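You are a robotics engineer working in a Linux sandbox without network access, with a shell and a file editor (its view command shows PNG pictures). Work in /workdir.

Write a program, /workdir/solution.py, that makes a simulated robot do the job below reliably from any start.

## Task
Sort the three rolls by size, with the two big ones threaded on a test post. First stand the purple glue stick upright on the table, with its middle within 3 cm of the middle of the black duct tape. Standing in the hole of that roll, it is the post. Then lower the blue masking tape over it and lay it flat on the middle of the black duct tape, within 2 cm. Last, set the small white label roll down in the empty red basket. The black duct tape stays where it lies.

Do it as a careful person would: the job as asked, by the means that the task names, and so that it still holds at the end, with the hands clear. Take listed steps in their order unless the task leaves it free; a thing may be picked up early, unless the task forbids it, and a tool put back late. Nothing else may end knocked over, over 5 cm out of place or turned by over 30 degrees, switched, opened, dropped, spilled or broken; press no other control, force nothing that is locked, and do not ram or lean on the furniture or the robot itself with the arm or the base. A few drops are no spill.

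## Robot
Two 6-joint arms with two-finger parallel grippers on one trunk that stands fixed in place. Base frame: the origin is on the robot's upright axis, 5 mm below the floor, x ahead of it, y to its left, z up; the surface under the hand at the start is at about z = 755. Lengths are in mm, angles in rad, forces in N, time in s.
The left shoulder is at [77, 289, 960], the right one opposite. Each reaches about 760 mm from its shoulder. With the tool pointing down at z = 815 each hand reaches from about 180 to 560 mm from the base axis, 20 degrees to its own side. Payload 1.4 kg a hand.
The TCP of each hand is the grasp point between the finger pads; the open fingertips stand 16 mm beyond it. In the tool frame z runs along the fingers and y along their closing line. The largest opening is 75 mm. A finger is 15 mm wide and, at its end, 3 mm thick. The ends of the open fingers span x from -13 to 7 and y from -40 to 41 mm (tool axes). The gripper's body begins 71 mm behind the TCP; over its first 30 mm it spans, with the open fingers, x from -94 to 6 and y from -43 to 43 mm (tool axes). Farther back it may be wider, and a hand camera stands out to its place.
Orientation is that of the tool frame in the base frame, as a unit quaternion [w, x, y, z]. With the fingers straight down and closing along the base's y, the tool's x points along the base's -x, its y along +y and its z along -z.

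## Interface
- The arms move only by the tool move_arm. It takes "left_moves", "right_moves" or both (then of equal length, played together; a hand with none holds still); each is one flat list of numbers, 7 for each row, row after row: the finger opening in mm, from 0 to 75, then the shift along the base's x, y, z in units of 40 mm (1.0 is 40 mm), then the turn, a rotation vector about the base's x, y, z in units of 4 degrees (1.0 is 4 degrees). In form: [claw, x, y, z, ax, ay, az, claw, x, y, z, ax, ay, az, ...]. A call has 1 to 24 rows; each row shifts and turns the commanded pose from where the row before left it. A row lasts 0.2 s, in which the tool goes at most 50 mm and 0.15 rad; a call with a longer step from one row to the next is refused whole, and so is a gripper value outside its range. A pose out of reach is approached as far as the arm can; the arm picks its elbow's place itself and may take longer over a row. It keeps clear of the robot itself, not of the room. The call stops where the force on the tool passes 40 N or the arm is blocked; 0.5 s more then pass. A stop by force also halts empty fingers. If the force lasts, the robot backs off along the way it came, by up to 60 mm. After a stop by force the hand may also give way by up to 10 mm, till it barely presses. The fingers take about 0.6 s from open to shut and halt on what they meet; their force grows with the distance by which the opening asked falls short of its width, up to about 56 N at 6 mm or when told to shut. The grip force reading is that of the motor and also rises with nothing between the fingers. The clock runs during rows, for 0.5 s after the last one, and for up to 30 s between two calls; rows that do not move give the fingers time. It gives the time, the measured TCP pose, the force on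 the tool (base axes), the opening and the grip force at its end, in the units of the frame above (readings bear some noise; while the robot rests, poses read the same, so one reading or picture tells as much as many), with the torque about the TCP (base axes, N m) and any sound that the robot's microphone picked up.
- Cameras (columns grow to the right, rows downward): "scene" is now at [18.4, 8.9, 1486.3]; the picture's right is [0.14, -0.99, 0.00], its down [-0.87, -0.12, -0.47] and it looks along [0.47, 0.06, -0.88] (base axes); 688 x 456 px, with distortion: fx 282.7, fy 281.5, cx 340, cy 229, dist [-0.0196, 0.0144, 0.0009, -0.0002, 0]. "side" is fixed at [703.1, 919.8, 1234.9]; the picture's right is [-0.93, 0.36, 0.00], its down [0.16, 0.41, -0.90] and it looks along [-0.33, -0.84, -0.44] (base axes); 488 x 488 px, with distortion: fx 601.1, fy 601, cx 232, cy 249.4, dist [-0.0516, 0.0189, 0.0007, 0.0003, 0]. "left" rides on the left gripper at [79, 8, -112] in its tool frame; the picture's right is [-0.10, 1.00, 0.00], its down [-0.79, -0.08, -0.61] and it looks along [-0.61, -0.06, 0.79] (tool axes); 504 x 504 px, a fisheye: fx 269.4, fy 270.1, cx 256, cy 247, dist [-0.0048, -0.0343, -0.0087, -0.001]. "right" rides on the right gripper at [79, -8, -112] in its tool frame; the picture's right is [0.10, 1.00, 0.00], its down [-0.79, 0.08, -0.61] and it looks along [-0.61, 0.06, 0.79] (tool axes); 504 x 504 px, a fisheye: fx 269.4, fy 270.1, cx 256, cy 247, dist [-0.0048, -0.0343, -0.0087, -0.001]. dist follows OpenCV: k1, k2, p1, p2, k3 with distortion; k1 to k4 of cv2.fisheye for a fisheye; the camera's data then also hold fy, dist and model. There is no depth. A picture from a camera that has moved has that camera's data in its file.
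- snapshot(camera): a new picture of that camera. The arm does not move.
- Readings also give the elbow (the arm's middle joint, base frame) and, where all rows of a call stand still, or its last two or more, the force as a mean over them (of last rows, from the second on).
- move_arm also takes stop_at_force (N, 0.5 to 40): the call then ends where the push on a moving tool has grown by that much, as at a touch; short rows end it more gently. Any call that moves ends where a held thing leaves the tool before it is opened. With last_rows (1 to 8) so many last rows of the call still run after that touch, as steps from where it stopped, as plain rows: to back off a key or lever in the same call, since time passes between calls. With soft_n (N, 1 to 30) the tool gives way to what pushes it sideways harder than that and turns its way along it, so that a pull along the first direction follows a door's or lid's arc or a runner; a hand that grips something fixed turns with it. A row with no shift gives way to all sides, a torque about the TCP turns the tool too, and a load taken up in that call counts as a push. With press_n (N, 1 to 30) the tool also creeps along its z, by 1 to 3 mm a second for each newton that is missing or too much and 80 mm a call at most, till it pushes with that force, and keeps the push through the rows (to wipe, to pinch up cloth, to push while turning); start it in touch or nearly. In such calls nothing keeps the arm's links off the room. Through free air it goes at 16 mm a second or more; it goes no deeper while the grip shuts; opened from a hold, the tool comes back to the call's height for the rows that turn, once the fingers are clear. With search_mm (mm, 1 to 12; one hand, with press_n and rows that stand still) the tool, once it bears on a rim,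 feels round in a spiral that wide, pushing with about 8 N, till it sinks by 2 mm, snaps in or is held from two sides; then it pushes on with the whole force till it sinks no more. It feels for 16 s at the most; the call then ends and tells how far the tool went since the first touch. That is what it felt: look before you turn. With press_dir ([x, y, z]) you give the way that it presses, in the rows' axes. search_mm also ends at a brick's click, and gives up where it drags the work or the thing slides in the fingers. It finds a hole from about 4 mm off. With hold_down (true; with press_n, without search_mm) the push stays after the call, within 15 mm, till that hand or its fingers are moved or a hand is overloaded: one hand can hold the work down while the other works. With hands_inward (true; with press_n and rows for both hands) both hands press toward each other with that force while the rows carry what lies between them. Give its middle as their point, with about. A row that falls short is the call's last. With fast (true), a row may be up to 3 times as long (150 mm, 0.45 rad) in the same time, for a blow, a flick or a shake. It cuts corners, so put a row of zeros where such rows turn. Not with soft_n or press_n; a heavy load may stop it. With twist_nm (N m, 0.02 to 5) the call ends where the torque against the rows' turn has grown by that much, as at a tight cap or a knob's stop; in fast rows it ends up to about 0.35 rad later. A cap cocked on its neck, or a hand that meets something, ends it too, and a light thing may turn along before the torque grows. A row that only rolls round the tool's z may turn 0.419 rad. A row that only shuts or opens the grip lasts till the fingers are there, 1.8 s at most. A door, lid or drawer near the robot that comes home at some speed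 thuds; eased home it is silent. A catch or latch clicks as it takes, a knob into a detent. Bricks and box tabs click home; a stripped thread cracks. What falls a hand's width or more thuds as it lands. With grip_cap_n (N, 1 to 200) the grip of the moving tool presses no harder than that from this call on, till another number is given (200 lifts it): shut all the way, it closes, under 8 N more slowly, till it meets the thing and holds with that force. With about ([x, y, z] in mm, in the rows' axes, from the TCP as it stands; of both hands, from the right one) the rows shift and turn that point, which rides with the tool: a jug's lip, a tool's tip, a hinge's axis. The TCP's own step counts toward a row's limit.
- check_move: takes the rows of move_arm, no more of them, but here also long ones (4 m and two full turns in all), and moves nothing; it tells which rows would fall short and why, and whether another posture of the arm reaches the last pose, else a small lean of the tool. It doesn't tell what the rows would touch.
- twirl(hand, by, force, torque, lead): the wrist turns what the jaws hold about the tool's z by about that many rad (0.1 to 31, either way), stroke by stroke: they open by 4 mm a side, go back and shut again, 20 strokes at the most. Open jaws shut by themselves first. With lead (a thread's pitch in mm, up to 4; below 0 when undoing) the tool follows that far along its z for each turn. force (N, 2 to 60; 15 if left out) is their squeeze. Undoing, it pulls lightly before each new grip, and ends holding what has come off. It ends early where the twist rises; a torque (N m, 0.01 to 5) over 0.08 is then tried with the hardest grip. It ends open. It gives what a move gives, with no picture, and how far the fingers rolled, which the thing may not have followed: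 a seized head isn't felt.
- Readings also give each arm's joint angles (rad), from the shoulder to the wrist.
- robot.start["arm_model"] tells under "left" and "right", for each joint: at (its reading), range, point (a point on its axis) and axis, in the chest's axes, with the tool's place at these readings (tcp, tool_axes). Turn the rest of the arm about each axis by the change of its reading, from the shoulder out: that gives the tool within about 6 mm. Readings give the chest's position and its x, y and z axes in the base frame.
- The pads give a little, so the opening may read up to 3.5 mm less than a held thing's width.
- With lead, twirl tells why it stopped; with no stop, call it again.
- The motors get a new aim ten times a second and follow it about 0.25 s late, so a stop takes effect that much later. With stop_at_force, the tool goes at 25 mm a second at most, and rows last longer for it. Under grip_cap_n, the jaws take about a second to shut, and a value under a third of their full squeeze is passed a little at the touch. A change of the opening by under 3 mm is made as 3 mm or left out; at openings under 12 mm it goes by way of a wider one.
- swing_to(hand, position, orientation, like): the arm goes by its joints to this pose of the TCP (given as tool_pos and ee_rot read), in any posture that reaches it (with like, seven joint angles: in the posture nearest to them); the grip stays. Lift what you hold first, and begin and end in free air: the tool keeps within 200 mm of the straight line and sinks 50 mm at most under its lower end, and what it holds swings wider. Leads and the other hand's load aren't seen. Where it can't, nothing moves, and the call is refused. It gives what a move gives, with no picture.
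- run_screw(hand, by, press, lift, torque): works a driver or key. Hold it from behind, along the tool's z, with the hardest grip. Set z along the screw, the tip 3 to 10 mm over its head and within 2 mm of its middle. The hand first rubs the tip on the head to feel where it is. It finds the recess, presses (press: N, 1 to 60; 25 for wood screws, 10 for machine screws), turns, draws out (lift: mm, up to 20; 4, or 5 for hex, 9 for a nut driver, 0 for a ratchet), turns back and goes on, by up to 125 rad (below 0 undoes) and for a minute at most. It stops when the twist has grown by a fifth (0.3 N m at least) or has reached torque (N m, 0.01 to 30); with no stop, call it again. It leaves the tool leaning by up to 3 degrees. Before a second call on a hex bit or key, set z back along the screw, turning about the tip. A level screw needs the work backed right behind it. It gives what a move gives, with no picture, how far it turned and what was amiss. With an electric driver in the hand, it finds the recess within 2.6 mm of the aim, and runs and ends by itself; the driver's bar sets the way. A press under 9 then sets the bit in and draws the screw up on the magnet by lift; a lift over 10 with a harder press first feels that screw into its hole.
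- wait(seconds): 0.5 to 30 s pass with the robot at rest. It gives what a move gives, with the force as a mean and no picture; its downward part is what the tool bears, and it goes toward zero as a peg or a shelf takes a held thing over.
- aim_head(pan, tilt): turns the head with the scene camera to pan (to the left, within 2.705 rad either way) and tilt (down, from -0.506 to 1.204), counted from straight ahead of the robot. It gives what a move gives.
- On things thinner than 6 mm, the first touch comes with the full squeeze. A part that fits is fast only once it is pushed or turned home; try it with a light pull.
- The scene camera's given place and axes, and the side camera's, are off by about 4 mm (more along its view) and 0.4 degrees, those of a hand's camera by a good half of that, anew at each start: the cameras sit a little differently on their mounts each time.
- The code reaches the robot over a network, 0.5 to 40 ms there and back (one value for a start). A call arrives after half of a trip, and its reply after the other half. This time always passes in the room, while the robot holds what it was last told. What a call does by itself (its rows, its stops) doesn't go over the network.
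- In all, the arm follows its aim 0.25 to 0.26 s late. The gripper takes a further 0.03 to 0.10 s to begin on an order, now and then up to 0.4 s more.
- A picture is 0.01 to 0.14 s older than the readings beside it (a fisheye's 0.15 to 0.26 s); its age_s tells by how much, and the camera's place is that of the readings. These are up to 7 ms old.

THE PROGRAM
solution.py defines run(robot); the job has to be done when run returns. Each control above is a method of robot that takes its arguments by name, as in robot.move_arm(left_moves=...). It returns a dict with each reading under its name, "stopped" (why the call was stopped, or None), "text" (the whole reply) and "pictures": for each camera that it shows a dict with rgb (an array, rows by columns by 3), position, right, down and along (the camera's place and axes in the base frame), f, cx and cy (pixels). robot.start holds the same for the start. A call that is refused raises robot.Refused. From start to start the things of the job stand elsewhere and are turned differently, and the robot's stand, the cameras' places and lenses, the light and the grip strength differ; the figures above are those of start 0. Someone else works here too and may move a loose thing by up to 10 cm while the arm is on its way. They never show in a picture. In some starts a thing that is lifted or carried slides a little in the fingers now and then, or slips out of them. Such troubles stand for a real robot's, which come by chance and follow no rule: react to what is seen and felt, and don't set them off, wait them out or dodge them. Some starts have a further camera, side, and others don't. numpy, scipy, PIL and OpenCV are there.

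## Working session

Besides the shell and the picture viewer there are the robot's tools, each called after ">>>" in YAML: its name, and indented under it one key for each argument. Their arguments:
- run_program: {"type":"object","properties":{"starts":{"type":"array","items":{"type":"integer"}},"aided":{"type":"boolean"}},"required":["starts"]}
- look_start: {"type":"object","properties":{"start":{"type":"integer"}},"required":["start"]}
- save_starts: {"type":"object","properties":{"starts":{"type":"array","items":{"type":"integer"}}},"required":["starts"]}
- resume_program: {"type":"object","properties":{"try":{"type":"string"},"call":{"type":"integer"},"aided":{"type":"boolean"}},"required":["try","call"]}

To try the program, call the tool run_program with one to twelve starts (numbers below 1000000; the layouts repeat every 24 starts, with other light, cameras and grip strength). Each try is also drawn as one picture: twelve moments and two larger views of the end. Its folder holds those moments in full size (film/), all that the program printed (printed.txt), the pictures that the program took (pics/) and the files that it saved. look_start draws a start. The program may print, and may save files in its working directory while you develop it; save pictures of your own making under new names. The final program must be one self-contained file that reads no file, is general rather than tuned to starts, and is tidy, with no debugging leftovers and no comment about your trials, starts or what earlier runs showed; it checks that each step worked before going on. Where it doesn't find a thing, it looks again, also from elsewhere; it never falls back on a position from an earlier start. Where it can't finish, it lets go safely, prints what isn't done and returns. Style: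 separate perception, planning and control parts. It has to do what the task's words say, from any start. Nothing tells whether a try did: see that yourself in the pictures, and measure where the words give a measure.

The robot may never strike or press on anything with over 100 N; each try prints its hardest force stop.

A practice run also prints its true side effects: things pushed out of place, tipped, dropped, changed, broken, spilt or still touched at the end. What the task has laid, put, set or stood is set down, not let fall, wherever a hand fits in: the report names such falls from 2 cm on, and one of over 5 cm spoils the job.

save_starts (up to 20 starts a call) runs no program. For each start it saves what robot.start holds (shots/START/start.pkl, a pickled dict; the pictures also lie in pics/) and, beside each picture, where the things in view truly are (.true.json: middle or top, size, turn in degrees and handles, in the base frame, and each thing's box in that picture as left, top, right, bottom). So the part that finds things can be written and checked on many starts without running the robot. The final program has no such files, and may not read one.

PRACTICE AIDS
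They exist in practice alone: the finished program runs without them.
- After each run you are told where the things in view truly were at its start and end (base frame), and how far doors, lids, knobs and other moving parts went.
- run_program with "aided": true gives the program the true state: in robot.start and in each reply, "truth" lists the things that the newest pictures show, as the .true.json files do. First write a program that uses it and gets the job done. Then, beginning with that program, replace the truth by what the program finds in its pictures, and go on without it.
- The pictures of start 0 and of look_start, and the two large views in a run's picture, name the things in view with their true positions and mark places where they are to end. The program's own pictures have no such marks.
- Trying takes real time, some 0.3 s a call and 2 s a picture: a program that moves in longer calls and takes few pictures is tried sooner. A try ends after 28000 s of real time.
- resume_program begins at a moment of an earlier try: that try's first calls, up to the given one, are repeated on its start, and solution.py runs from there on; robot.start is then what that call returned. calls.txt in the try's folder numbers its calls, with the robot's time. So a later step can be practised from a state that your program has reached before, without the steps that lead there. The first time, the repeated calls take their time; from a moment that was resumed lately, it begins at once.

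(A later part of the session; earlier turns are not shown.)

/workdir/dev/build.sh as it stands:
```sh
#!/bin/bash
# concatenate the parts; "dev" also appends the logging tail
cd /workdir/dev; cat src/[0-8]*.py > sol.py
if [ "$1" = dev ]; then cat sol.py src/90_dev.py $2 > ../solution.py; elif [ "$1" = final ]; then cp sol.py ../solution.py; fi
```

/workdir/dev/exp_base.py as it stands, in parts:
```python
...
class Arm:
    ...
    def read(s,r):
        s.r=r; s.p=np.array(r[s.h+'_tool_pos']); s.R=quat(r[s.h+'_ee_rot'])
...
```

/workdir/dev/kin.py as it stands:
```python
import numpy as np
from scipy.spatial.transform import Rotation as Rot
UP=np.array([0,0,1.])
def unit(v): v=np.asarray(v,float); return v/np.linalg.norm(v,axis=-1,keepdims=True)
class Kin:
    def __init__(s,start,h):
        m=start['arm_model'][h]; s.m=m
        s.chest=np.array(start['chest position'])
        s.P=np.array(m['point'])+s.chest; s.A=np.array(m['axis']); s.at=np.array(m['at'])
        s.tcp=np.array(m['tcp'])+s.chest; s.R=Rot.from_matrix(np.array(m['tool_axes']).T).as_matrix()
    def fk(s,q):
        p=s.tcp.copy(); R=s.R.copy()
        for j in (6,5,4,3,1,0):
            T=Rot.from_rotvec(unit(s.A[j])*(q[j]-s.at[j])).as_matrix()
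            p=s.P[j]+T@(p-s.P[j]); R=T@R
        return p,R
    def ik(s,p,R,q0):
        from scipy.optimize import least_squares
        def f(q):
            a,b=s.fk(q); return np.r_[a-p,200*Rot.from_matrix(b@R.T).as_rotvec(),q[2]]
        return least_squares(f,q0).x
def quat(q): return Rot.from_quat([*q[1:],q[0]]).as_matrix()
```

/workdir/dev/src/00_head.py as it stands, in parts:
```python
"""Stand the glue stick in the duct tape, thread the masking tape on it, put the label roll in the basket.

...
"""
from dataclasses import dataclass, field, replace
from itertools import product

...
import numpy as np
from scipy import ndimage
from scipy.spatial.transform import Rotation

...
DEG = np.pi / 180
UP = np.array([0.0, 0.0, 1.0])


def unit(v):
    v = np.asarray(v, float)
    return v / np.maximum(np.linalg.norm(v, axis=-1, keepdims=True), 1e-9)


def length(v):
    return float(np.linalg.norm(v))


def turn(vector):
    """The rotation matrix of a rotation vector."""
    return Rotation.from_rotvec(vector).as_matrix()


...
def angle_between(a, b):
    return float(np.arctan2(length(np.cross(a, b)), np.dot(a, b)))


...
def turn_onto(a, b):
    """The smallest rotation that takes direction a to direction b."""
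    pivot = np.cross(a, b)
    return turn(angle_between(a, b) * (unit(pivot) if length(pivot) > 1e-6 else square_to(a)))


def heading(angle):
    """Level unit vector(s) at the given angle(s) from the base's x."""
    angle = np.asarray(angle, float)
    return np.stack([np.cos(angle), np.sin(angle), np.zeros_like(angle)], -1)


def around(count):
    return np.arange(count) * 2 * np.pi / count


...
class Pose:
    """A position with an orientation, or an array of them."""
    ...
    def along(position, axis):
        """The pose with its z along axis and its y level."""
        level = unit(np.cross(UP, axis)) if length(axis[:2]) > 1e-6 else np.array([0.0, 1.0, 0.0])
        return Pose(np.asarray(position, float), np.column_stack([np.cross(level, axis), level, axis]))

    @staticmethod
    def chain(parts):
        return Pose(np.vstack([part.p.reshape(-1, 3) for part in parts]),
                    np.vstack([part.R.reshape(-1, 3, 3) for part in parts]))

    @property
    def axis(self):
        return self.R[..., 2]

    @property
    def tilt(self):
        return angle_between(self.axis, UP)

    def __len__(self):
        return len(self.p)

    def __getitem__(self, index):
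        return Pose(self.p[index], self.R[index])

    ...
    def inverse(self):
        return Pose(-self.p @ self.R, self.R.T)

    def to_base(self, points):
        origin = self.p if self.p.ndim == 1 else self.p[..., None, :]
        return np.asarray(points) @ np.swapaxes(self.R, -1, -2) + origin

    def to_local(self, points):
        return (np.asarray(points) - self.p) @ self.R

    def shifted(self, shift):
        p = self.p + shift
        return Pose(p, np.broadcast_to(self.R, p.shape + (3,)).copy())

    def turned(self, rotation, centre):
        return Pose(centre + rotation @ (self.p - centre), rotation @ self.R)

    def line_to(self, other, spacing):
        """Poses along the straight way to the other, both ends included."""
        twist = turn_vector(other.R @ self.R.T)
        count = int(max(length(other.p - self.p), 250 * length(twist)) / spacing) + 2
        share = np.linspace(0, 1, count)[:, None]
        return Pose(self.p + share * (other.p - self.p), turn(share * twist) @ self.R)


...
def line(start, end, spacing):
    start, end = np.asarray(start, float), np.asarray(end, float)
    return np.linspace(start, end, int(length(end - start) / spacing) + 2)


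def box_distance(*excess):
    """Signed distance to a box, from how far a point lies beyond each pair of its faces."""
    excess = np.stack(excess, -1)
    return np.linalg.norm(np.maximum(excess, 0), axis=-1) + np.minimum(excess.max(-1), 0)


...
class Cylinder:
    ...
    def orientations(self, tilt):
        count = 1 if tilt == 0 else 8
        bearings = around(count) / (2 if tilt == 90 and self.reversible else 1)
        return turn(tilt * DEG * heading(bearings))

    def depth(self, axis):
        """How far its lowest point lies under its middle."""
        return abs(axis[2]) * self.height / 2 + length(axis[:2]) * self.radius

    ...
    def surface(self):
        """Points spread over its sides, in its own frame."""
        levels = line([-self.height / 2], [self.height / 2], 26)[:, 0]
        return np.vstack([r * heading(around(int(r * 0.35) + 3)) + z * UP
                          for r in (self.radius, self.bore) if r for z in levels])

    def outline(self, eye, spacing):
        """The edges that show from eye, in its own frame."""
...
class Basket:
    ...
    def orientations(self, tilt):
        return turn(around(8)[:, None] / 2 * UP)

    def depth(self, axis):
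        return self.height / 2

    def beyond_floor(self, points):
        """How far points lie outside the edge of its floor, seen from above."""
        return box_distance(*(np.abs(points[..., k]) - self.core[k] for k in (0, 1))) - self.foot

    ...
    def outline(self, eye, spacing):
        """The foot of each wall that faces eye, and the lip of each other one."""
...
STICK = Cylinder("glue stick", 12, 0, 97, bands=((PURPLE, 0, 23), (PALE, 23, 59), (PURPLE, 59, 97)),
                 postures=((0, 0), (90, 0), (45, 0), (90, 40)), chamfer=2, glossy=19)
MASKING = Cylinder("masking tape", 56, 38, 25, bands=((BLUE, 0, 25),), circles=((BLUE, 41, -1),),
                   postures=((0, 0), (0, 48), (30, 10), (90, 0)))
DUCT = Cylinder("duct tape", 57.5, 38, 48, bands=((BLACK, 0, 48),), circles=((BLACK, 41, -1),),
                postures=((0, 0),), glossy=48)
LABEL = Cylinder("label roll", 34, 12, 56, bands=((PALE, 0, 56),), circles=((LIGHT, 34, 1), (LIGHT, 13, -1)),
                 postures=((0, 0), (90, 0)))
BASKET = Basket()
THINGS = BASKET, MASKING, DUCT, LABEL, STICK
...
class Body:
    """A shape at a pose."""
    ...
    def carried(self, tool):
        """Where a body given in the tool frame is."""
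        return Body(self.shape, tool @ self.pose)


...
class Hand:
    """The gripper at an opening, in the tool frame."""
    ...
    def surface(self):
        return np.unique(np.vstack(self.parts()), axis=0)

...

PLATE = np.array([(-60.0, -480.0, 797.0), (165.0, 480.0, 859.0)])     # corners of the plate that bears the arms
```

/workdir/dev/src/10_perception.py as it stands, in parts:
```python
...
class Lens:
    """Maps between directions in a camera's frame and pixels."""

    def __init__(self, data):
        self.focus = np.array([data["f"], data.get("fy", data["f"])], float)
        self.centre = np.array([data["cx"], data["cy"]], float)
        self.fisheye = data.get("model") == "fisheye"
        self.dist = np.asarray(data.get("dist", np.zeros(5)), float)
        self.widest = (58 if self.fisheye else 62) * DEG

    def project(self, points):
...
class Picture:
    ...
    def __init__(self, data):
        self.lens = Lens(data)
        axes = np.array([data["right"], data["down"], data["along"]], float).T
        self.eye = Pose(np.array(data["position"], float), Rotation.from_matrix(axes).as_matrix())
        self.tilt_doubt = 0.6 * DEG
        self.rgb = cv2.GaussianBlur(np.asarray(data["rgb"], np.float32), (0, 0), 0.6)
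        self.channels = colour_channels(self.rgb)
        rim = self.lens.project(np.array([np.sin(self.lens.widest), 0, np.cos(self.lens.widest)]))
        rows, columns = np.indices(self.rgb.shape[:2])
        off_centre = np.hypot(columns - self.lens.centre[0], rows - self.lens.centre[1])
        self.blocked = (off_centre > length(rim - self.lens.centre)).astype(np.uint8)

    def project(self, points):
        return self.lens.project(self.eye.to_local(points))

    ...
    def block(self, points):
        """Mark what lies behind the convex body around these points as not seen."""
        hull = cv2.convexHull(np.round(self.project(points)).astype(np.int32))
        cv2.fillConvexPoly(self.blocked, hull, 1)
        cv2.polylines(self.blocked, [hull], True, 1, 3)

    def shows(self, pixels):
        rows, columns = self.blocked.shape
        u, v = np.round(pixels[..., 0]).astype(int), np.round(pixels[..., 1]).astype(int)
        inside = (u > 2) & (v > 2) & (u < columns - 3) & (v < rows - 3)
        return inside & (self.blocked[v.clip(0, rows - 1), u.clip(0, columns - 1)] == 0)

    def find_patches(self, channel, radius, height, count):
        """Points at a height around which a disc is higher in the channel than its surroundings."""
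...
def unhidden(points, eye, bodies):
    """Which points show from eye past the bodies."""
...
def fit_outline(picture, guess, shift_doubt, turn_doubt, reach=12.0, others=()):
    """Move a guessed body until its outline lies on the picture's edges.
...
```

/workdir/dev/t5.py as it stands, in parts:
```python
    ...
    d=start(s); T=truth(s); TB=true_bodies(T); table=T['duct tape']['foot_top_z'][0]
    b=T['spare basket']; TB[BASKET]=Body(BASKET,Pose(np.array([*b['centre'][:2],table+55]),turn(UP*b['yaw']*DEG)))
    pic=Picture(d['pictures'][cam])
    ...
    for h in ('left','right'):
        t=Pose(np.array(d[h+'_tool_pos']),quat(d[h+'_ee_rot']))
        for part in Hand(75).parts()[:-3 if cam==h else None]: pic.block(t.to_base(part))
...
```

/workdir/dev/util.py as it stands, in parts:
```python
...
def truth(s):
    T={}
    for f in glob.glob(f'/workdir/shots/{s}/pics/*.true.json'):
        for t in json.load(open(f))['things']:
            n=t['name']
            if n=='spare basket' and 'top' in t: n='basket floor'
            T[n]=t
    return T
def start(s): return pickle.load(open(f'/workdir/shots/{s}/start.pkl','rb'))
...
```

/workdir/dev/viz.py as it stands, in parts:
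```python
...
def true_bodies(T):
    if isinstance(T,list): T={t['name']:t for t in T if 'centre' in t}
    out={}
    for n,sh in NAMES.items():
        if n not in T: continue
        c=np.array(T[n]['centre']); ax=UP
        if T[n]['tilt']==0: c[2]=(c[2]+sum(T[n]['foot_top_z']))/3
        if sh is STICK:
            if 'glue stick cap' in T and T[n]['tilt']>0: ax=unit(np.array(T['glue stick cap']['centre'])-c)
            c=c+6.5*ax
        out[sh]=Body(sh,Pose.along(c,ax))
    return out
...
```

View /workdir/dev/a.png

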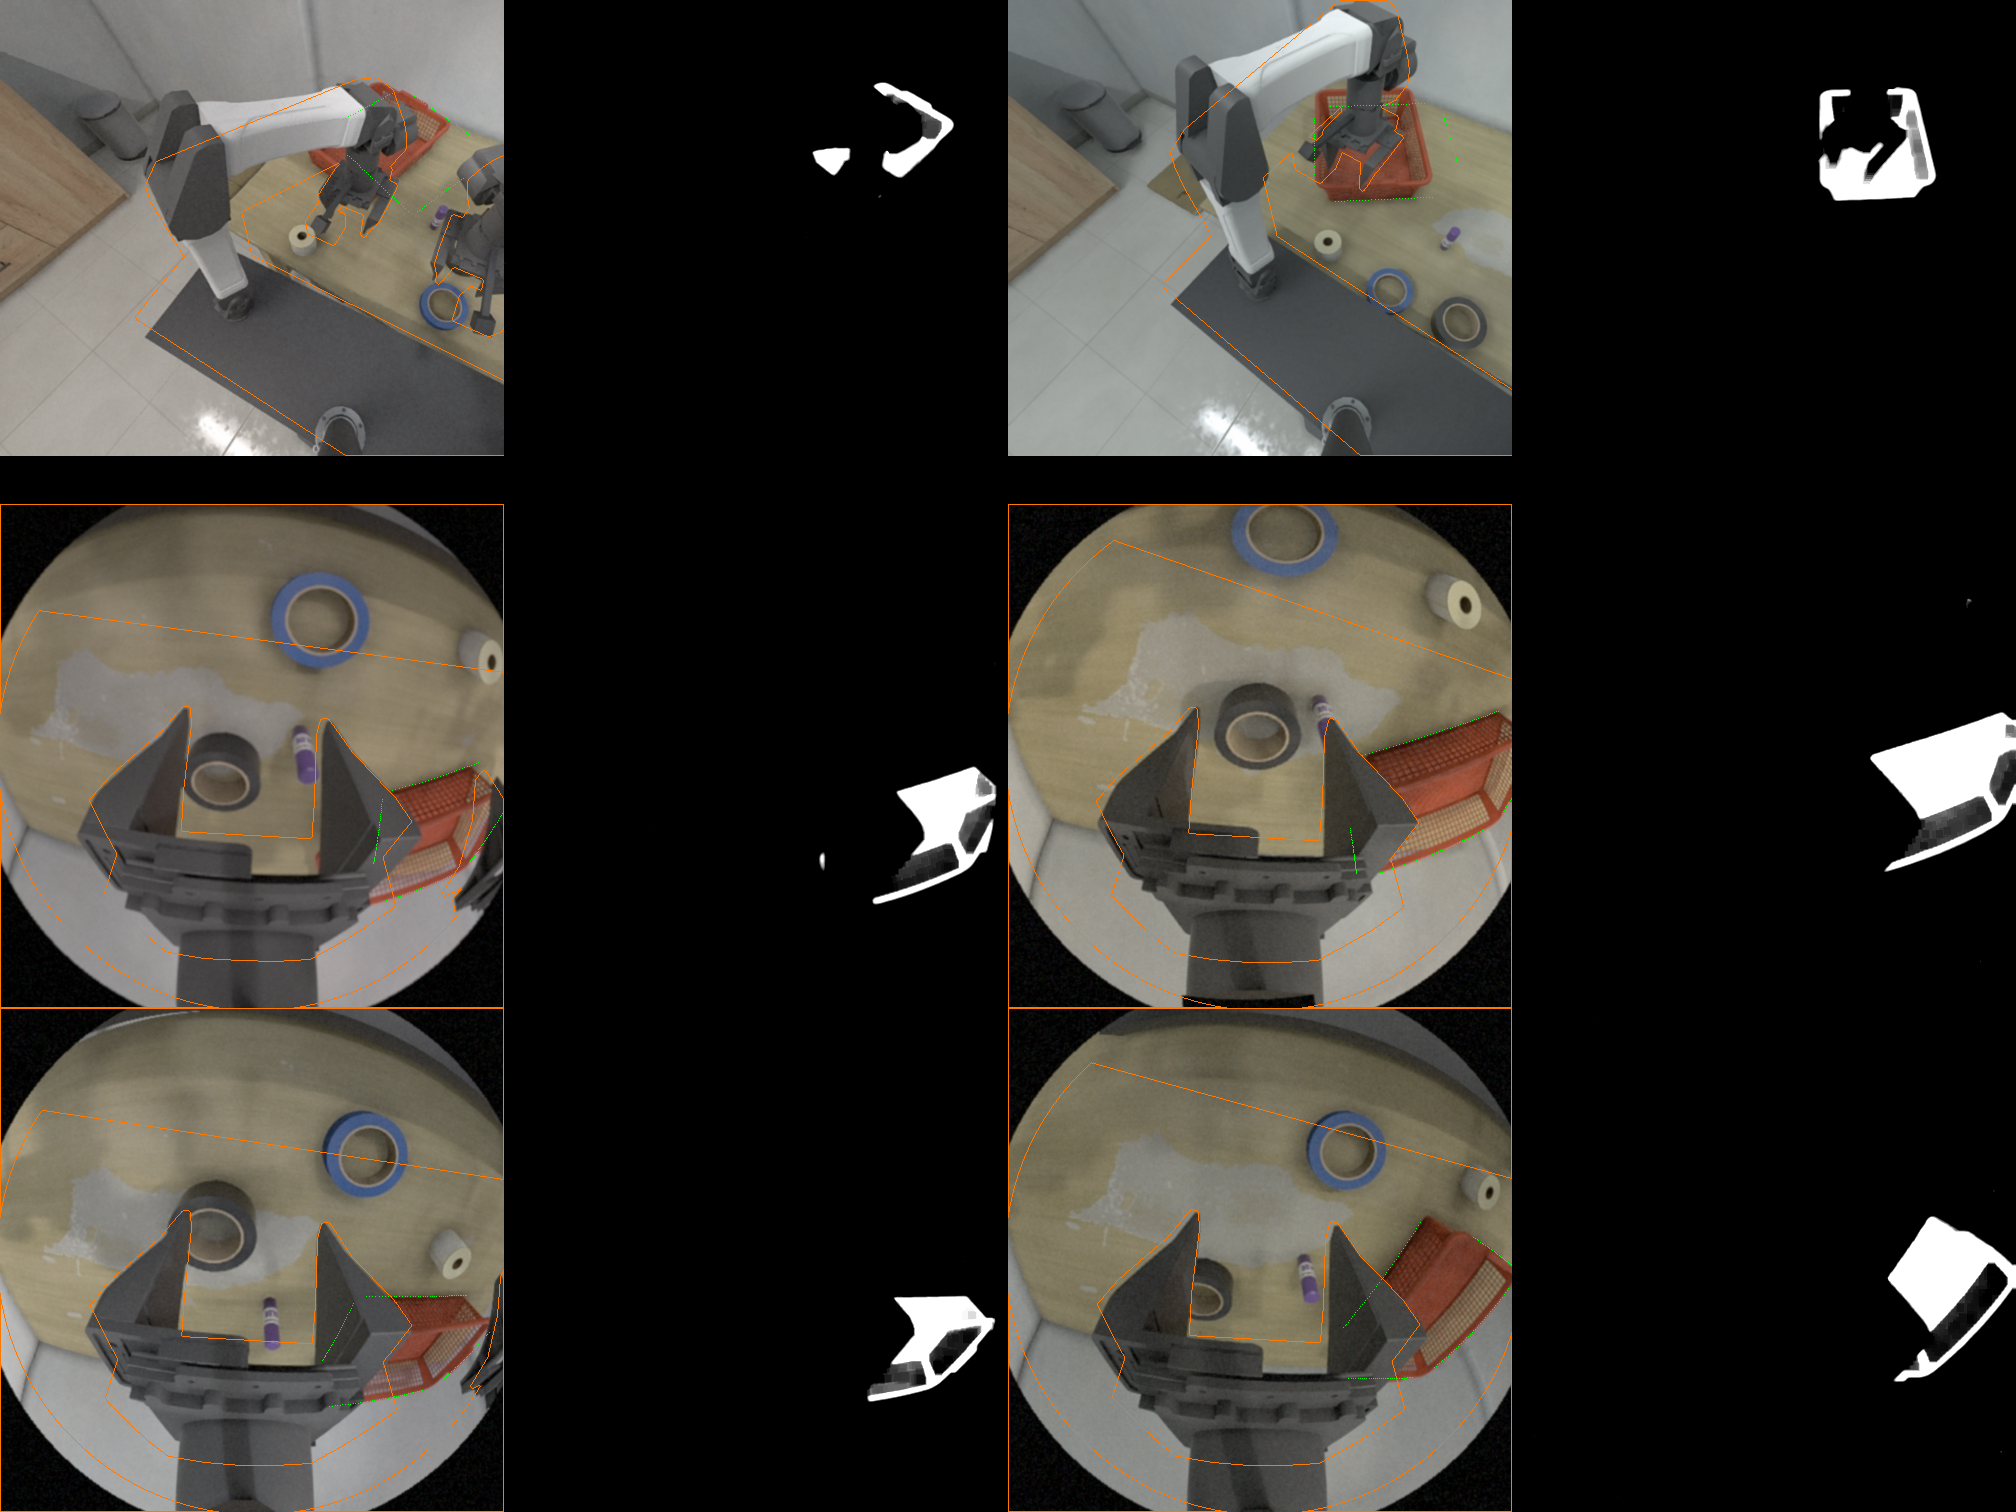

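```bash
cd /workdir/dev; python - <<'E'
p='src/00_head.py'; s=open(p).read()
s=s.replace("(-60.0, -480.0, 797.0)","(-100.0, -480.0, 797.0)").replace(", field, replace",", field").replace("from scipy import ndimage\n","")
s=s.rstrip()+'''


class Kinematics:
    """One arm's links and joint ranges, and how its hand truly leans against its readings."""
    SHOULDER_OUT, SHOULDER_HEIGHT, UPPER_ARM, FOREARM, WRIST_LINK = 20.0, 960.0, 264.0, 252.2, 74.0
    FOREARM_KINK = 0.24
    WRIST = np.array([-44.0, 0.0, -166.3])      # in the tool frame
    # bearing, upper arm from upright, elbow bend, wrist pitch, sideways tilt, roll
    LOWEST = np.array([-1.8, -1.0, 0.25, -1.536, -1.3, -2.059])
    HIGHEST = np.array([1.8, 2.0, 2.5, 1.536, 1.3, 2.059])

    def __init__(self, foot):
        self.foot = foot * (1, 1, 0)
        self.lean = np.zeros(3)     # a rotation vector in axes that swing round with the arm
        self.lean_doubt = 5 * DEG

    def swing(self, position):
        out = position - self.foot
        return turn(np.arctan2(out[..., 1:2], out[..., :1]) * UP)

    def leaned(self, tool, sense=1):
        """The true pose for a pose as read, or with sense -1 the other way round."""
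        return Pose(tool.p, turn(self.swing(tool.p) @ self.lean * sense) @ tool.R)

    def learn_lean(self, tool, twist, doubt):
        """Take in the twist that would make the table look level; return the rotation adopted."""
        share = self.lean_doubt ** 2 / (self.lean_doubt ** 2 + doubt ** 2)
        self.lean = self.lean + share * twist @ self.swing(tool.p)
        self.lean_doubt = np.hypot(np.sqrt(share) * doubt, 0.8 * DEG)
        return turn(share * twist)

    def joints(self, tool):
        tool = self.leaned(tool, -1)
        wrist = tool.p + tool.R @ self.WRIST
        out = wrist - self.foot
        R = np.swapaxes(self.swing(wrist), -1, -2) @ tool.R
        pitch = np.arctan2(R[..., 0, 2], -R[..., 2, 2])
        ahead = np.cos(pitch)[..., None] * R[..., 0, :] + np.sin(pitch)[..., None] * R[..., 2, :]
        reach = np.hypot(out[..., 0], out[..., 1]) - self.SHOULDER_OUT - self.WRIST_LINK * np.sin(pitch)
        rise = out[..., 2] - self.SHOULDER_HEIGHT + self.WRIST_LINK * np.cos(pitch)
        a, b = self.UPPER_ARM, self.FOREARM
        bend = np.arccos(np.clip((reach ** 2 + rise ** 2 - a * a - b * b) / (2 * a * b), -1, 1))
        upper = np.arctan2(reach, rise) - np.arctan2(b * np.sin(bend), a + b * np.cos(bend))
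        return np.stack([np.arctan2(out[..., 1], out[..., 0]), upper, bend,
                         np.pi - self.FOREARM_KINK - pitch - upper - bend,
                         np.arcsin(R[..., 1, 2].clip(-1, 1)), np.arctan2(-ahead[..., 1], -ahead[..., 0])], -1)

    def tool(self, joints):
        bearing, upper, bend, wrist_pitch, tilt, roll = np.moveaxis(joints, -1, 0)[..., None]
        pitch = np.pi - self.FOREARM_KINK - wrist_pitch - upper - bend
        wrist = np.array([self.SHOULDER_OUT, 0, self.SHOULDER_HEIGHT])
        for link, angle in (self.UPPER_ARM, upper), (self.FOREARM, upper + bend), (self.WRIST_LINK, np.pi - pitch):
            wrist = wrist + link * (np.sin(angle) * AHEAD + np.cos(angle) * UP)
        R = turn(-pitch * LEFT) @ turn(tilt * AHEAD) @ turn(roll * UP) @ FINGERS_DOWN
        return self.leaned(Pose(self.foot, turn(bearing * UP)) @ Pose(wrist - R @ self.WRIST, R))

    def slack(self, tool):
        """How far the joint nearest to an end of its range is from it."""
        joints = self.joints(tool)
        return np.minimum(joints - self.LOWEST, self.HIGHEST - joints).min(-1)


'''
s=s.replace('UP = np.array([0.0, 0.0, 1.0])\n','AHEAD, LEFT, UP = np.eye(3)\nFINGERS_DOWN = np.diag([-1.0, 1.0, -1.0])\n')
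s=s.replace("else np.array([0.0, 1.0, 0.0])","else LEFT")
s=s.replace('''    """The rotation matrix of a rotation vector."""
    return Rotation.from_rotvec(vector).as_matrix()''','''    """The rotation matrix of each rotation vector."""
    return Rotation.from_rotvec(np.reshape(vector, (-1, 3))).as_matrix().reshape(np.shape(vector) + (3,))''')
s=s.replace('''    def line_to(self''','''    def offset_from(self, other):
        """How far it is from the other, seen from above, and by what angle it is turned against it."""
        cosine = (np.einsum("...ij,...ij", self.R, other.R) - 1) / 2
        return np.linalg.norm((self.p - other.p)[..., :2], axis=-1), np.arccos(np.clip(cosine, -1, 1))

    def line_to(self''')
open(p,'w').write(s)

p='src/10_perception.py'; s=open(p).read()
s=s.replace('''    def __init__(self, data):
        self.lens = Lens(data)
''','''    def __init__(self, data, close=False):
        self.close = close      # taken by a hand: good for heights, but less sure of which way is up
        self.lens = Lens(data)
''').replace("        self.tilt_doubt = 0.6 * DEG\n","")
s=s.replace('''    @property
    def merit(self):''','''    @property
    def share(self):
        return self.shown / max(self.whole, 1)

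    @property
    def merit(self):''')
s=s.replace('''    def shows(self, pixels):''','''    def block_plate(self):
        ends = line(PLATE[0, 1:2], PLATE[1, 1:2], 40)[:, 0]
        for strip in zip(ends, ends[1:]):
            self.block(np.array(list(product(PLATE[:, 0], strip, PLATE[:, 2]))))

    def shows(self, pixels):''')
s=s.replace('''        hull = cv2.convexHull(''','''        if unit(self.eye.to_local(points))[:, 2].max() < np.cos(self.lens.widest):
            return
        hull = cv2.convexHull(''')
open(p,'w').write(s)
E
cat > src/20_world.py <<'E'
def at_rest(body):
    """The body with the slight tilt of its fit taken out, and a roll's axis pointing up."""
    position, R = body.pose.p, body.pose.R
    if body.shape is BASKET:
        return Body(BASKET, Pose(position, turn_onto(R[:, 2], UP) @ R))
    axis = -R[:, 2] if body.shape.reversible and R[2, 2] < 0 else R[:, 2]
    if angle_between(axis, UP) < (14 if body.shape is STICK else 9) * DEG:
        axis = UP
    return Body(body.shape, Pose.along(position, axis))


def is_upright(body):
    return at_rest(body).pose.tilt < 1e-3


def refit(picture, guess, others, reach=15.0):
    """Fit a thing that rests somewhere near the guess."""
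    if guess.pose.tilt > 1e-3:
        doubts = (20, 20, 10 if picture.close else 5), 15 * DEG
    elif picture.close:
        doubts = (20, 20, 10), (3 * DEG, 3 * DEG, 5 * DEG)
    else:
        doubts = (40, 40, 2), (0.5 * DEG, 0.5 * DEG, 20 * DEG)
    return fit_outline(picture, guess, *doubts, reach, others)


def search(picture, shape, table, others):
    """Batches of fits of a shape anywhere in the picture, the likelier postures first."""
    channel, radius, offset = shape.patch
    patches = picture.find_patches(channel, radius, table + shape.height / 2, 3)
    for tilt, foot in shape.postures:
        fits = []
        for patch, R in product(patches, shape.orientations(tilt)):
            ray, axis = patch - picture.eye.p, R[:, 2]
            drop = table + foot + shape.depth(axis) + offset * axis[2] - picture.eye.p[2]
            if drop < -20:
                guess = Body(shape, Pose(picture.eye.p + ray * drop / ray[2] - offset * axis, R))
                fits.append(refit(picture, guess, others, reach=max(12, radius / 2.5)))
        fits.sort(key=lambda fit: -fit.merit)
        yield [refit(picture, at_rest(fit.body), others) for fit in fits[:2]]


def is_sure(fit):
    return fit.quality > (0.68 if fit.body.shape is STICK else 0.8) and fit.share > 0.3


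def is_credible(fit, expected):
    """A colourless roll in a new place takes better evidence than others."""
    shape = fit.body.shape
    as_expected = expected is not None and length(fit.body.pose.p - expected.pose.p) < 30
    if as_expected and is_upright(fit.body) == is_upright(expected):
        return fit.quality > 0.5 and fit.share > 0.15
    if shape in (DUCT, LABEL):
        return fit.quality > 0.72 and fit.share > 0.5
    return fit.quality > 0.5 and fit.share > 0.3


def locate(picture, shape, expected, table, others, anywhere):
    """The best credible fit of a thing near where it is expected or, if so told, anywhere; else None."""
    batches = [[refit(picture, expected, others, reach) for reach in (6, 18)] if expected else []]
    best = None
    for fits in chain(batches, search(picture, shape, table, others) if anywhere else []):
        fits = [fit for fit in fits if is_credible(fit, expected)]
        best = max(fits + [best] * bool(best), key=lambda fit: fit.merit, default=None)
        if best and is_sure(best):
            break
    return best


def share_in_view(picture, body, others):
    points = body.pose.to_base(body.shape.outline(body.pose.to_local(picture.eye.p), 8).points)
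    return np.mean(picture.shows(picture.project(points)) & unhidden(points, picture.eye.p, others))


def fit_held(picture, load, tool, others):
    """Fit a held thing, which may have slid or swung between the fingers; None if it doesn't show."""
    held = load.carried(tool)
    fits = []
    for swing, slide in product((0, 20, -20, 45, -45), (0, 15)):
        pose = held.pose.turned(turn(swing * DEG * tool.R[:, 1]), tool.p).shifted(-slide * UP)
        fits.append(fit_outline(picture, Body(load.shape, pose), 6, 6 * DEG, 8, others))
        if is_sure(fits[-1]):
            break
    best = max(fits, key=lambda fit: fit.merit)
    return best if best.quality > 0.45 else None


def measure_lean(fits):
    """The twist that would stand the upright things in the fits straight, and its doubt."""
    total, weight = np.zeros(3), 1e-6
    for fit in fits:
        if is_upright(fit.body) and is_sure(fit) and fit.body.shape is not BASKET:
            floor = (2.5 if fit.body.shape is STICK else 0.4) * DEG
            trust = 1 / (2 * (fit.spread[3, 3] + fit.spread[4, 4]) + floor ** 2)
            total, weight = total + trust * np.cross(fit.body.pose.axis, UP), weight + trust
    return total / weight, weight ** -0.5


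class World:
    """Where the table and the things are, as the camera that looked last sees them."""

    def __init__(self):
        self.table = 755.0      # its rough height, until a hand's camera measures it
        self.things = {}
        self.camera = None

    def without(self, shape):
        return [body for body in self.things.values() if body.shape is not shape]

    def find(self, picture, wanted, held=()):
        """Fits of the things that the picture shows, and the shapes that are gone from their places."""
        fits, gone = {}, set()
        for shape in sorted(THINGS, key=lambda shape: shape is DUCT):
            if any(body.shape is shape for body in held):
                continue
            expected = self.things.get(shape)
            others = [fits[b.shape].body if b.shape in fits else b for b in self.without(shape)] + list(held)
            in_view = expected is not None and share_in_view(picture, expected, others) > 0.55
            if not (in_view or shape in wanted) or (shape is BASKET and shape not in wanted):
                continue
            fit = locate(picture, shape, expected, self.table, others, shape is not BASKET or not picture.close)
            if fit:
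                fits[shape] = fit
            elif in_view:
                gone.add(shape)
        return fits, gone

    def update(self, camera, fits):
        """Take in new fits. Cameras disagree a little, so unseen things follow their nearest seen neighbour."""
        seen = {shape: at_rest(fit.body) for shape, fit in fits.items()}
        on_table = [s for s, body in seen.items() if abs(body.foot - self.table) < 30 and s is not BASKET]
        rise = 0.0
        if on_table and camera != "scene":
            weights = [1 / (fits[s].spread[2, 2] + 0.5) ** 2 for s in on_table] + [0.01]
            rise = np.average([seen[s].foot - self.table for s in on_table] + [0], weights=weights)
        shifts = {s: (seen[s].pose.p - self.things[s].pose.p) * (1, 1, 0) for s in seen if s in self.things}
        shifts = {s: shift for s, shift in shifts.items() if camera != self.camera and length(shift) < 35}
        for shape, body in self.things.items():
            nearest = min(shifts, key=lambda s: length(seen[s].pose.p - body.pose.p), default=None)
            self.things[shape] = Body(shape, body.pose.shifted(shifts.get(nearest, 0) + rise * UP))
        self.things.update(seen)
        self.table, self.camera = self.table + rise, camera


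E
sed -i 's/^from itertools import product/from itertools import chain, product/; s/^from dataclasses import dataclass, field$/from dataclasses import dataclass, field, replace/' src/00_head.py
cat > src/30_planning.py <<'E'
# ======================================================================================
# Planning: grasps, places and the ways between them
# ======================================================================================

class Setback(Exception):
    """A step did not go as planned; the job looks again and goes on from what it finds."""


@dataclass(frozen=True)
class Grasp:
    """A way to hold a thing, with the fingers closing square to its axis."""
    pitch: float            # degrees by which the fingers slant against its axis
    level: float            # height of the pads over its foot
    wall: int = 0           # +1 or -1 to hold a ring by the wall on one side, 0 to span the whole thing
    cost: float = 0.0
    pad: tuple = (-3.0, 0.0, 4.0)

    def tool(self, shape):
        """The tool's pose in the thing's frame."""
        R = turn(-self.pitch * DEG * LEFT) @ FINGERS_DOWN
        point = self.wall * (shape.radius + shape.bore) / 2 * LEFT + (self.level - shape.height / 2) * UP
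        return Pose(point - R @ self.pad, R)


@dataclass(frozen=True)
class Handling:
    """How the fingers deal with a thing."""
    width: float            # of what lies between them
    opening: float          # to take it
    release: float          # opening to let it go
    squeeze: float          # N
    precision: float        # how well they must be lined up before they go down around it
    grasps: tuple


FINGERTIP = (0.0, 0.0, 9.0)
HANDLING = {
    STICK: Handling(24, 60, 48, 25, 3.0, (
        *(Grasp(pitch, 70, cost=abs(pitch - 15) / 60) for pitch in (0, 10, 20, 30, 40)),
        *(Grasp(pitch, 72, cost=1, pad=FINGERTIP) for pitch in (-50, -42, -20, 50, 60, 70)))),
    MASKING: Handling(19, 46, 31, 56, 3.5, tuple(
        Grasp(pitch, 18.5, wall, cost=abs(pitch - 15) / 40) for pitch in (-15, 0, 10, 20, 30, 40)
        for wall in (1, -1))),
    LABEL: Handling(68, 75, 75, 35, 1.6, (
        *(Grasp(pitch, level, cost=abs(pitch - 15) / 100 + (level - 34) / 25)
          for pitch in (0, 10, 20, 28, 36, 44) for level in (34, 44)),
        *(Grasp(pitch, 34, cost=1) for pitch in (-45, -35, 55, 65)))),
}
SPINS = Pose(np.zeros((24, 3)), turn(around(24)[:, None] * UP))
VIEW_RISE = 75.0        # the hand first looks at a thing from this far above its grasp


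@dataclass(frozen=True, eq=False)
class Goal:
    """Where a thing may be stood."""
    spots: np.ndarray       # places for the middle of its foot
    costs: np.ndarray
    rise: float             # it comes straight down on them from this high


def room(world, ignored, points):
    """For each row of points, its least distance to each obstacle but the table: an array of obstacles by rows."""
    posts = [Body(ARM_FOOT, Pose(np.array([60, y, 930.0]))) for y in (300, -300)]
    bodies = world.without(ignored) + posts
    gaps = np.full((len(bodies) + 1, *points.shape[:2]), 50.0, np.float32)
    for gap, body in zip(gaps, bodies):
        near = points[..., 2] < body.top + 40
        for k in 0, 1:
            near &= np.abs(points[..., k] - body.pose.p[k]) < body.shape.size + 40
        gap[near] = body.distance(points[near])
    near = points[..., 0] < PLATE[1, 0] + 40
    gaps[-1][near] = box_distance(*np.maximum(PLATE[0] - points[near], points[near] - PLATE[1]).T)
    return gaps.min(-1)


def crowding(gaps):
    """The cost of coming this near to things."""
    return (3 * np.maximum(1 - gaps / 32, 0) ** 2).sum(0)


def stance_costs(kinematics, world, shape, tools, opening, rise):
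    """The cost of each tool pose and of the way straight up from it; infinite where it can't be taken."""
    ways = tools[:, None].shifted(line(0 * UP, rise * UP, 22))
    slack = kinematics.slack(ways).min(1)
    costs = np.where(slack > 1.5 * DEG, 1.5 * np.maximum(1 - slack / (16 * DEG), 0) ** 2, np.inf)
    costs += 0.2 * (kinematics.joints(tools)[:, 4:] ** 2) @ (2, 0.3)
    hand = Hand(opening).surface()
    heights = tools.to_base(hand)[..., 2] - world.table
    costs[heights.min(1) < -3] = np.inf
    fine = np.flatnonzero(np.isfinite(costs))
    if len(fine):
        points = ways[fine].to_base(hand[hand[:, 2] <= 0]).reshape(len(fine), -1, 3)
        gaps = np.vstack([room(world, shape, points), heights[fine][:, hand[:, 2] < -30].min(1)])
        costs[fine] += np.where(gaps.min(0) > 2, crowding(gaps), np.inf)
    return costs


def cheapest(tools, costs, previous):
    """The tool pose that costs least, with its cost; it keeps to a previous choice unless another is much better."""
    if previous is not None:
        distance, angle = tools.offset_from(previous)
        change = distance / 4 + angle / (5 * DEG)
        costs = costs + np.minimum(3 * (change - change.min()), 2)
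    return tools[costs.argmin()], costs.min()


def plan_pick(kinematics, world, shape, grasp, previous=None):
    pose = world.things[shape].pose
    ends = [pose] + [Pose.along(pose.p, -pose.axis)] * bool(shape.reversible and pose.tilt > 60 * DEG)
    tools = Pose.chain([end @ SPINS @ grasp.tool(shape) for end in ends])
    costs = stance_costs(kinematics, world, shape, tools, HANDLING[shape].opening, VIEW_RISE)
    slant = np.abs(tools.R[:, 2, 1])
    costs[(slant > 0.2) | (tools.axis[:, 2] > -0.5)] = np.inf
    return cheapest(tools, costs + 5 * slant, previous)


def plan_place(kinematics, world, load, goal, previous=None):
    shape = load.shape
    stood = SPINS.shifted(shape.height / 2 * UP) @ load.pose.inverse()
    tools = Pose.chain([stood.shifted(spot) for spot in goal.spots])
    costs = stance_costs(kinematics, world, shape, tools, HANDLING[shape].release, goal.rise)
    return cheapest(tools, costs + np.repeat(goal.costs, len(SPINS)), previous)


def plan_transfer(arms, world, shape, goal):
    """The arm and the grasp that suit both where a thing is and its goal; None if there are none."""
    picks = [(grasp.cost + plan_pick(arm.kinematics, world, shape, grasp)[1], arm, grasp)
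             for arm, grasp in product(arms, HANDLING[shape].grasps)]
    best, least = None, np.inf
    for cost, arm, grasp in sorted(picks, key=lambda pick: pick[0]):
        if cost < least:
            cost += plan_place(arm.kinematics, world, Body(shape, grasp.tool(shape).inverse()), goal)[1]
            if cost < least:
                best, least = (arm, grasp), cost
    return best


def plan_lift(world, load, tool, rise):
    """The way up with a thing just taken; it is first drawn out from under anything that overhangs it."""
    points = load.pose.to_base(load.shape.surface())
    draws = [0 * UP, *(reach * out for reach in (25, 50, 80) for out in heading(around(8)))]
    ways = [tool.shifted(np.vstack([np.linspace(0 * UP, draw + 8 * UP, 6),
                                    np.linspace(draw + 8 * UP, draw + 120 * UP, 12)])) for draw in draws]
    gaps = room(world, load.shape, np.stack([way.to_base(points).reshape(-1, 3) for way in ways]))
    costs = np.maximum(10 - gaps, 0).sum(0) + np.linalg.norm(draws, axis=1) / 12
    way = ways[costs.argmin()]
    return way[way.p[:, 2] < tool.p[2] + rise + 5]


def plan_way(kinematics, world, start, end, opening, load):
    """The way between two poses: straight up, round by the joints clear of everything, and straight down."""
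    points = Hand(opening).surface()
    if load:
        points = np.vstack([points, load.pose.to_base(load.shape.surface())])
    least_slack = min(kinematics.slack(start), kinematics.slack(end), DEG) - 1e-3
    best, least = None, np.inf
    for up, down, arch in sorted(product((0, 30, 60, 95, 135), (0, 30, 70), (0, 40, 90, 150)), key=sum):
        detour = (up + down + 1.2 * arch) / 600
        if detour > least:
            continue
        first, last = start.shifted(up * UP), end.shifted(down * UP)
        if min(kinematics.slack(first), kinematics.slack(last)) < least_slack:
            continue
        share = np.linspace(0, 1, len(first.line_to(last, 12)) + arch // 6)[:, None]
        joints = (1 - share) * kinematics.joints(first) + share * kinematics.joints(last)
        joints[:, 1:2] -= np.sin(np.pi * share) * arch / 420
        sweep = kinematics.tool(joints)
        swept = sweep.to_base(points).reshape(1, -1, 3)
        gaps = np.vstack([room(world, load and load.shape, swept), [swept[..., 2].min() - world.table]])
        way = Pose.chain([start.line_to(first, 12), sweep, last.line_to(end, 12)])
        scrape = -room(world, load and load.shape, way.to_base(points).reshape(1, -1, 3)).min()
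        cost = detour + crowding(gaps)[0] + max(scrape, 0)
        if cost < least:
            best, least = way, cost
    return best


def post_goal(world):
    """For the stick: on the table in the middle of the duct tape."""
    middle = world.things[DUCT].pose.p
    return Goal(np.array([middle - DUCT.height / 2 * UP]), np.zeros(1), DUCT.height + 28)


def stack_goal(world):
    """For the masking tape: on the duct tape, or a little aside to leave the inner finger room at the post."""
    duct, post = world.things[DUCT].pose.p, world.things[STICK].pose.p
    aside = (post - duct) * (0.4, 0.4, 0) + np.vstack([0 * UP, 5 * heading(around(8))])
    costs = (np.linalg.norm(aside, axis=1) / 14) ** 2
    return Goal(duct + DUCT.height / 2 * UP + aside, costs, STICK.height - DUCT.height + 28)


def basket_goal(world):
    """For the label roll: on the basket's floor, away from its walls."""
    reach = BASKET.core + BASKET.foot - LABEL.radius - 16
    spots = np.array([(x * reach[0], y * reach[1], BASKET.floor - BASKET.height / 2)
                      for x in (-1, -0.85, -0.45, 0, 0.45, 0.85, 1) for y in (-1, -0.8, 0, 0.8, 1)])
    costs = crowding(-BASKET.beyond_floor(spots)[None] - LABEL.radius)
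    return Goal(world.things[BASKET].pose.to_base(spots), costs, BASKET.height + 32)


def free_goal(world, shape):
    """For a thing that is in the way or has to be taken anew: a free place on the table in front of the robot."""
    spots = np.array(list(product(range(280, 480, 45), range(-240, 241, 60), [world.table])))
    gaps = room(world, shape, spots[:, None] + line(10 * UP, 100 * UP, 30)
                .repeat(12, 0) + np.tile(shape.size * heading(around(12)), (5, 1)))
    inside = world.things[BASKET].shape.beyond_floor(world.things[BASKET].pose.to_local(spots)) < 0
    costs = crowding(gaps - 12) + np.linalg.norm(spots[:, :2] - (360, 0), axis=1) / 300
    return Goal(spots, np.where(inside | (gaps.min(0) < 15), np.inf, costs), 60)


E
sed -i 's|^PLATE = \(.*\)$|ARM_FOOT = Cylinder("foot of an arm", 55, 0, 150)\nPLATE = \1|' src/00_head.py
./build.sh; cat > t6.py <<'E'
from viz import *
from kin import quat
import time
from types import SimpleNamespace as NS
def arms(): return [NS(side=h,kinematics=Kinematics(np.array([60,y,0.]))) for h,y in (('left',300),('right',-300))]
def world(s):
    T=truth(s); w=World(); w.things=true_bodies(T); w.table=T['duct tape']['foot_top_z'][0]
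    b=T.get('spare basket') or {'centre':T.get('basket floor',{'top':[650,200]})['top'],'yaw':T.get('basket floor',{'yaw':0})['yaw']}
    w.things[BASKET]=Body(BASKET,Pose(np.array([*b['centre'][:2],w.table+55]),turn(UP*b['yaw']*DEG))); return w
def report(A,w,sh,goal):
    t=time.time(); r=plan_transfer(A,w,sh,goal)
    if not r: return ' | NONE'+' '*36
    a,g=r; k=a.kinematics; p,c1=plan_pick(k,w,sh,g); load=Body(sh,g.tool(sh).inverse()); q,c2=plan_place(k,w,load,goal)
    gap=lambda t,o,r: room(w,sh,t.shifted(line(0*UP,r*UP,5)).to_base((lambda h:h[h[:,2]<=0])(Hand(o).surface())).reshape(1,-1,3)).min()
    lift=plan_lift(w,load,p,35); way=plan_way(k,w,lift[-1],q.shifted(goal.rise*UP),HANDLING[sh].width,load)
    wg=room(w,sh,way.to_base(np.vstack([Hand(HANDLING[sh].width).surface(),load.pose.to_base(sh.surface())])).reshape(1,-1,3)).min()
    return ' | %s p%3d %2d r%4.0f%5.0f c%.1f %.1f g%2.0f %2.0f %2.0f d%2.0f %.1fs'%(a.side[0],g.pitch,g.level,k.joints(p)[5]/DEG,k.joints(q)[5]/DEG,c1,c2,gap(p,HANDLING[sh].opening,75),gap(q,HANDLING[sh].release,goal.rise),wg,length((lift[-1].p-p.p)[:2]),time.time()-t)
if __name__=='__main__':
  A=arms(); d=start(0)
  for a in A:
    t=Pose(np.array(d[a.side+'_tool_pos']),quat(d[a.side+'_ee_rot'])); j=a.kinematics.joints(t); print(np.round(j,3).tolist(),d[a.side+'_joint angles'],a.kinematics.tool(j).p-t.p)
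  j=np.array([.3,.4,1.2,.9,.5,-1.]); print(A[0].kinematics.joints(A[0].kinematics.tool(j)),len(Hand(50).surface()))
  for s in range(20):
    w=world(s); out='%2d'%s
    out+=report(A,w,STICK,post_goal(w)); w.things[STICK]=Body(STICK,Pose(post_goal(w).spots[0]+48.5*UP))
    out+=report(A,w,MASKING,stack_goal(w)); w.things[MASKING]=Body(MASKING,Pose(stack_goal(w).spots[0]+12.5*UP))
    out+=report(A,w,LABEL,basket_goal(w)); print(out)
E
python t6.py
```

```text
[-0.585, 0.35, 1.22, 1.329, 0.007, 0.587] [0.585, 0.351, 0.0, 1.459, 1.33, 1.576, 0.585] [ 0.  0. -0.]
[0.501, 0.205, 1.407, 1.286, 0.007, -0.503] [0.501, 0.204, 0.0, 1.648, 1.286, 1.564, 0.503] [-0.  0.  0.]
[ 0.3  0.4  1.2  0.9  0.5 -1. ] 208
 0 | r p 10 70 r   1   -7 c0.0 0.1 g50 25 38 d 0 0.0s | r p 10 18 r  14  -12 c0.0 1.8 g39 11 34 d 0 0.2s | l p 36 34 r -71  -32 c0.3 0.1 g50 32 50 d 0 0.3s
 1 | r p 20 70 r  -2    6 c0.0 0.2 g41 24 38 d 0 0.0s | r p 10 18 r   0  -16 c0.0 1.8 g31 11 35 d 0 0.2s | l p 20 44 r  85  -13 c0.2 1.5 g50 21 32 d 0 0.2s
 2 | r p 20 70 r   4    4 c0.0 0.2 g48 24 38 d 0 0.0s | r p 10 18 r   8  -51 c0.0 1.9 g50 11 35 d 0 0.1s | l p 28 34 r -61   19 c0.2 2.1 g50 10 32 d 0 0.2s
 3 | r p 10 70 r  -6   -6 c0.0 0.1 g43 25 38 d 0 0.0s | r p 10 18 r   1  -15 c0.0 1.8 g50 11 34 d 0 0.1s | l p 44 34 r -97   -2 c0.9 0.2 g34 25 37 d 0 0.3s
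 4 | r p 10 70 r  -2   -5 c0.0 0.1 g32 25 34 d 0 0.0s | r p  0 18 r -16    0 c0.2 1.6 g25 12 18 d 0 0.1s | l p 36 34 r -55    0 c2.0 0.0 g 7 32 18 d 0 0.3s
 5 | r p 10 70 r -45   -4 c0.1 0.1 g29 25 22 d 0 0.0s | r p  0 18 r  45  -11 c0.1 1.6 g30 12 16 d25 0.1s | l p 36 34 r -31   10 c0.2 0.0 g26 32 31 d 0 0.2s
 6 | r p 20 70 r  -6   -6 c0.0 0.2 g50 24 38 d 0 0.0s | r p 10 18 r  11  -30 c0.0 1.9 g33 11 35 d 0 0.1s | l p 44 34 r  40  -26 c0.2 0.1 g35 30 35 d 0 0.3s
 7 | l p 40 70 r   1    3 c0.0 0.4 g50 20 33 d 0 0.0s | r p 10 18 r  -4  -17 c0.0 1.8 g50 11 32 d 0 0.2s | l p 28 44 r   4    0 c0.0 1.3 g50 18 42 d 0 0.2s
 8 | r p 30 70 r  -7   -7 c0.0 0.3 g50 22 30 d 0 0.0s | r p 10 18 r  -2    2 c0.0 1.8 g50 11 31 d 0 0.2s | l p 44 34 r -77   11 c0.3 0.1 g50 28 38 d 0 0.4s
 9 | r p 10 70 r  -2   -1 c0.0 0.1 g47 25 38 d 0 0.0s | r p 10 18 r  17    6 c0.0 1.8 g33 11 29 d 0 0.2s | l p 20 34 r -48  -14 c0.1 0.2 g34 30 28 d 0 0.3s
10 | r p 20 70 r   5    5 c0.0 0.2 g50 24 33 d 0 0.0s | r p 10 18 r   4  -15 c0.0 1.8 g50 11 34 d 0 0.2s | l p 28 34 r  86   17 c0.5 0.0 g22 30 28 d 0 0.3s
11 | r p 20 70 r  -5    1 c0.0 0.3 g50 24 38 d 0 0.0s | r p 20 18 r   3  -23 c0.0 1.9 g34 11 35 d 0 0.1s | l p 28 34 r -65  -29 c1.2 0.0 g13 32 23 d 0 0.4s
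12 | r p 10 70 r  -3    3 c0.0 0.1 g50 25 38 d 0 0.0s | r p 10 18 r  -7   -3 c0.0 1.8 g50 11 35 d 0 0.2s | l p 44 34 r -89  -16 c0.4 0.4 g50 25 36 d 0 0.4s
13 | r p 40 70 r  41    6 c0.1 0.4 g33 20 31 d 0 0.0s | r p 20 18 r   7  -17 c0.0 1.9 g50 11 35 d 0 0.1s | l p 20 34 r   2   -0 c0.0 1.1 g39 21 43 d 0 0.4s
14 | r p 10 70 r   6    0 c0.0 0.1 g50 25 32 d 0 0.0s | l p 10 18 r -15   13 c0.0 1.8 g31 11 15 d 0 0.2s | l p  0 34 r  23  -19 c0.0 0.8 g30 23 38 d 0 0.2s
15 | r p 10 70 r   6    7 c0.0 0.1 g50 25 38 d 0 0.0s | r p 10 18 r  10    2 c0.0 1.8 g41 11 34 d 0 0.2s | l p 20 44 r -40  -22 c0.6 1.2 g18 21 28 d 0 0.4s
16 | r p 10 70 r  -5   -2 c0.0 0.1 g50 25 36 d 0 0.0s | r p 10 18 r -19  -10 c0.0 1.8 g31 11 35 d 0 0.2s | l p 44 34 r -11  -22 c0.0 0.2 g50 25 34 d 0 0.3s
17 | r p 20 70 r   2   -3 c0.0 0.2 g50 24 36 d 0 0.1s | r p  0 18 r  64    4 c0.1 1.6 g35 12 30 d 0 0.2s | l p 44 34 r  82  -14 c0.4 0.2 g50 30 32 d 0 0.3s
18 | l p 10 70 r  -2   -0 c0.0 0.1 g50 25 38 d 0 0.0s | r p 10 18 r   9   14 c0.0 1.8 g35 11 12 d25 0.2s | l p  0 34 r -65   23 c0.5 0.3 g26 26 32 d 0 0.1s
19 | r p 30 70 r  13   -7 c0.1 0.3 g28 22 30 d 0 0.0s | r p 20 18 r  -1   -2 c0.0 1.9 g50 11 35 d 0 0.2s | l p 28 34 r -78  -39 c0.2 0.1 g34 27 42 d 0 0.3s
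```

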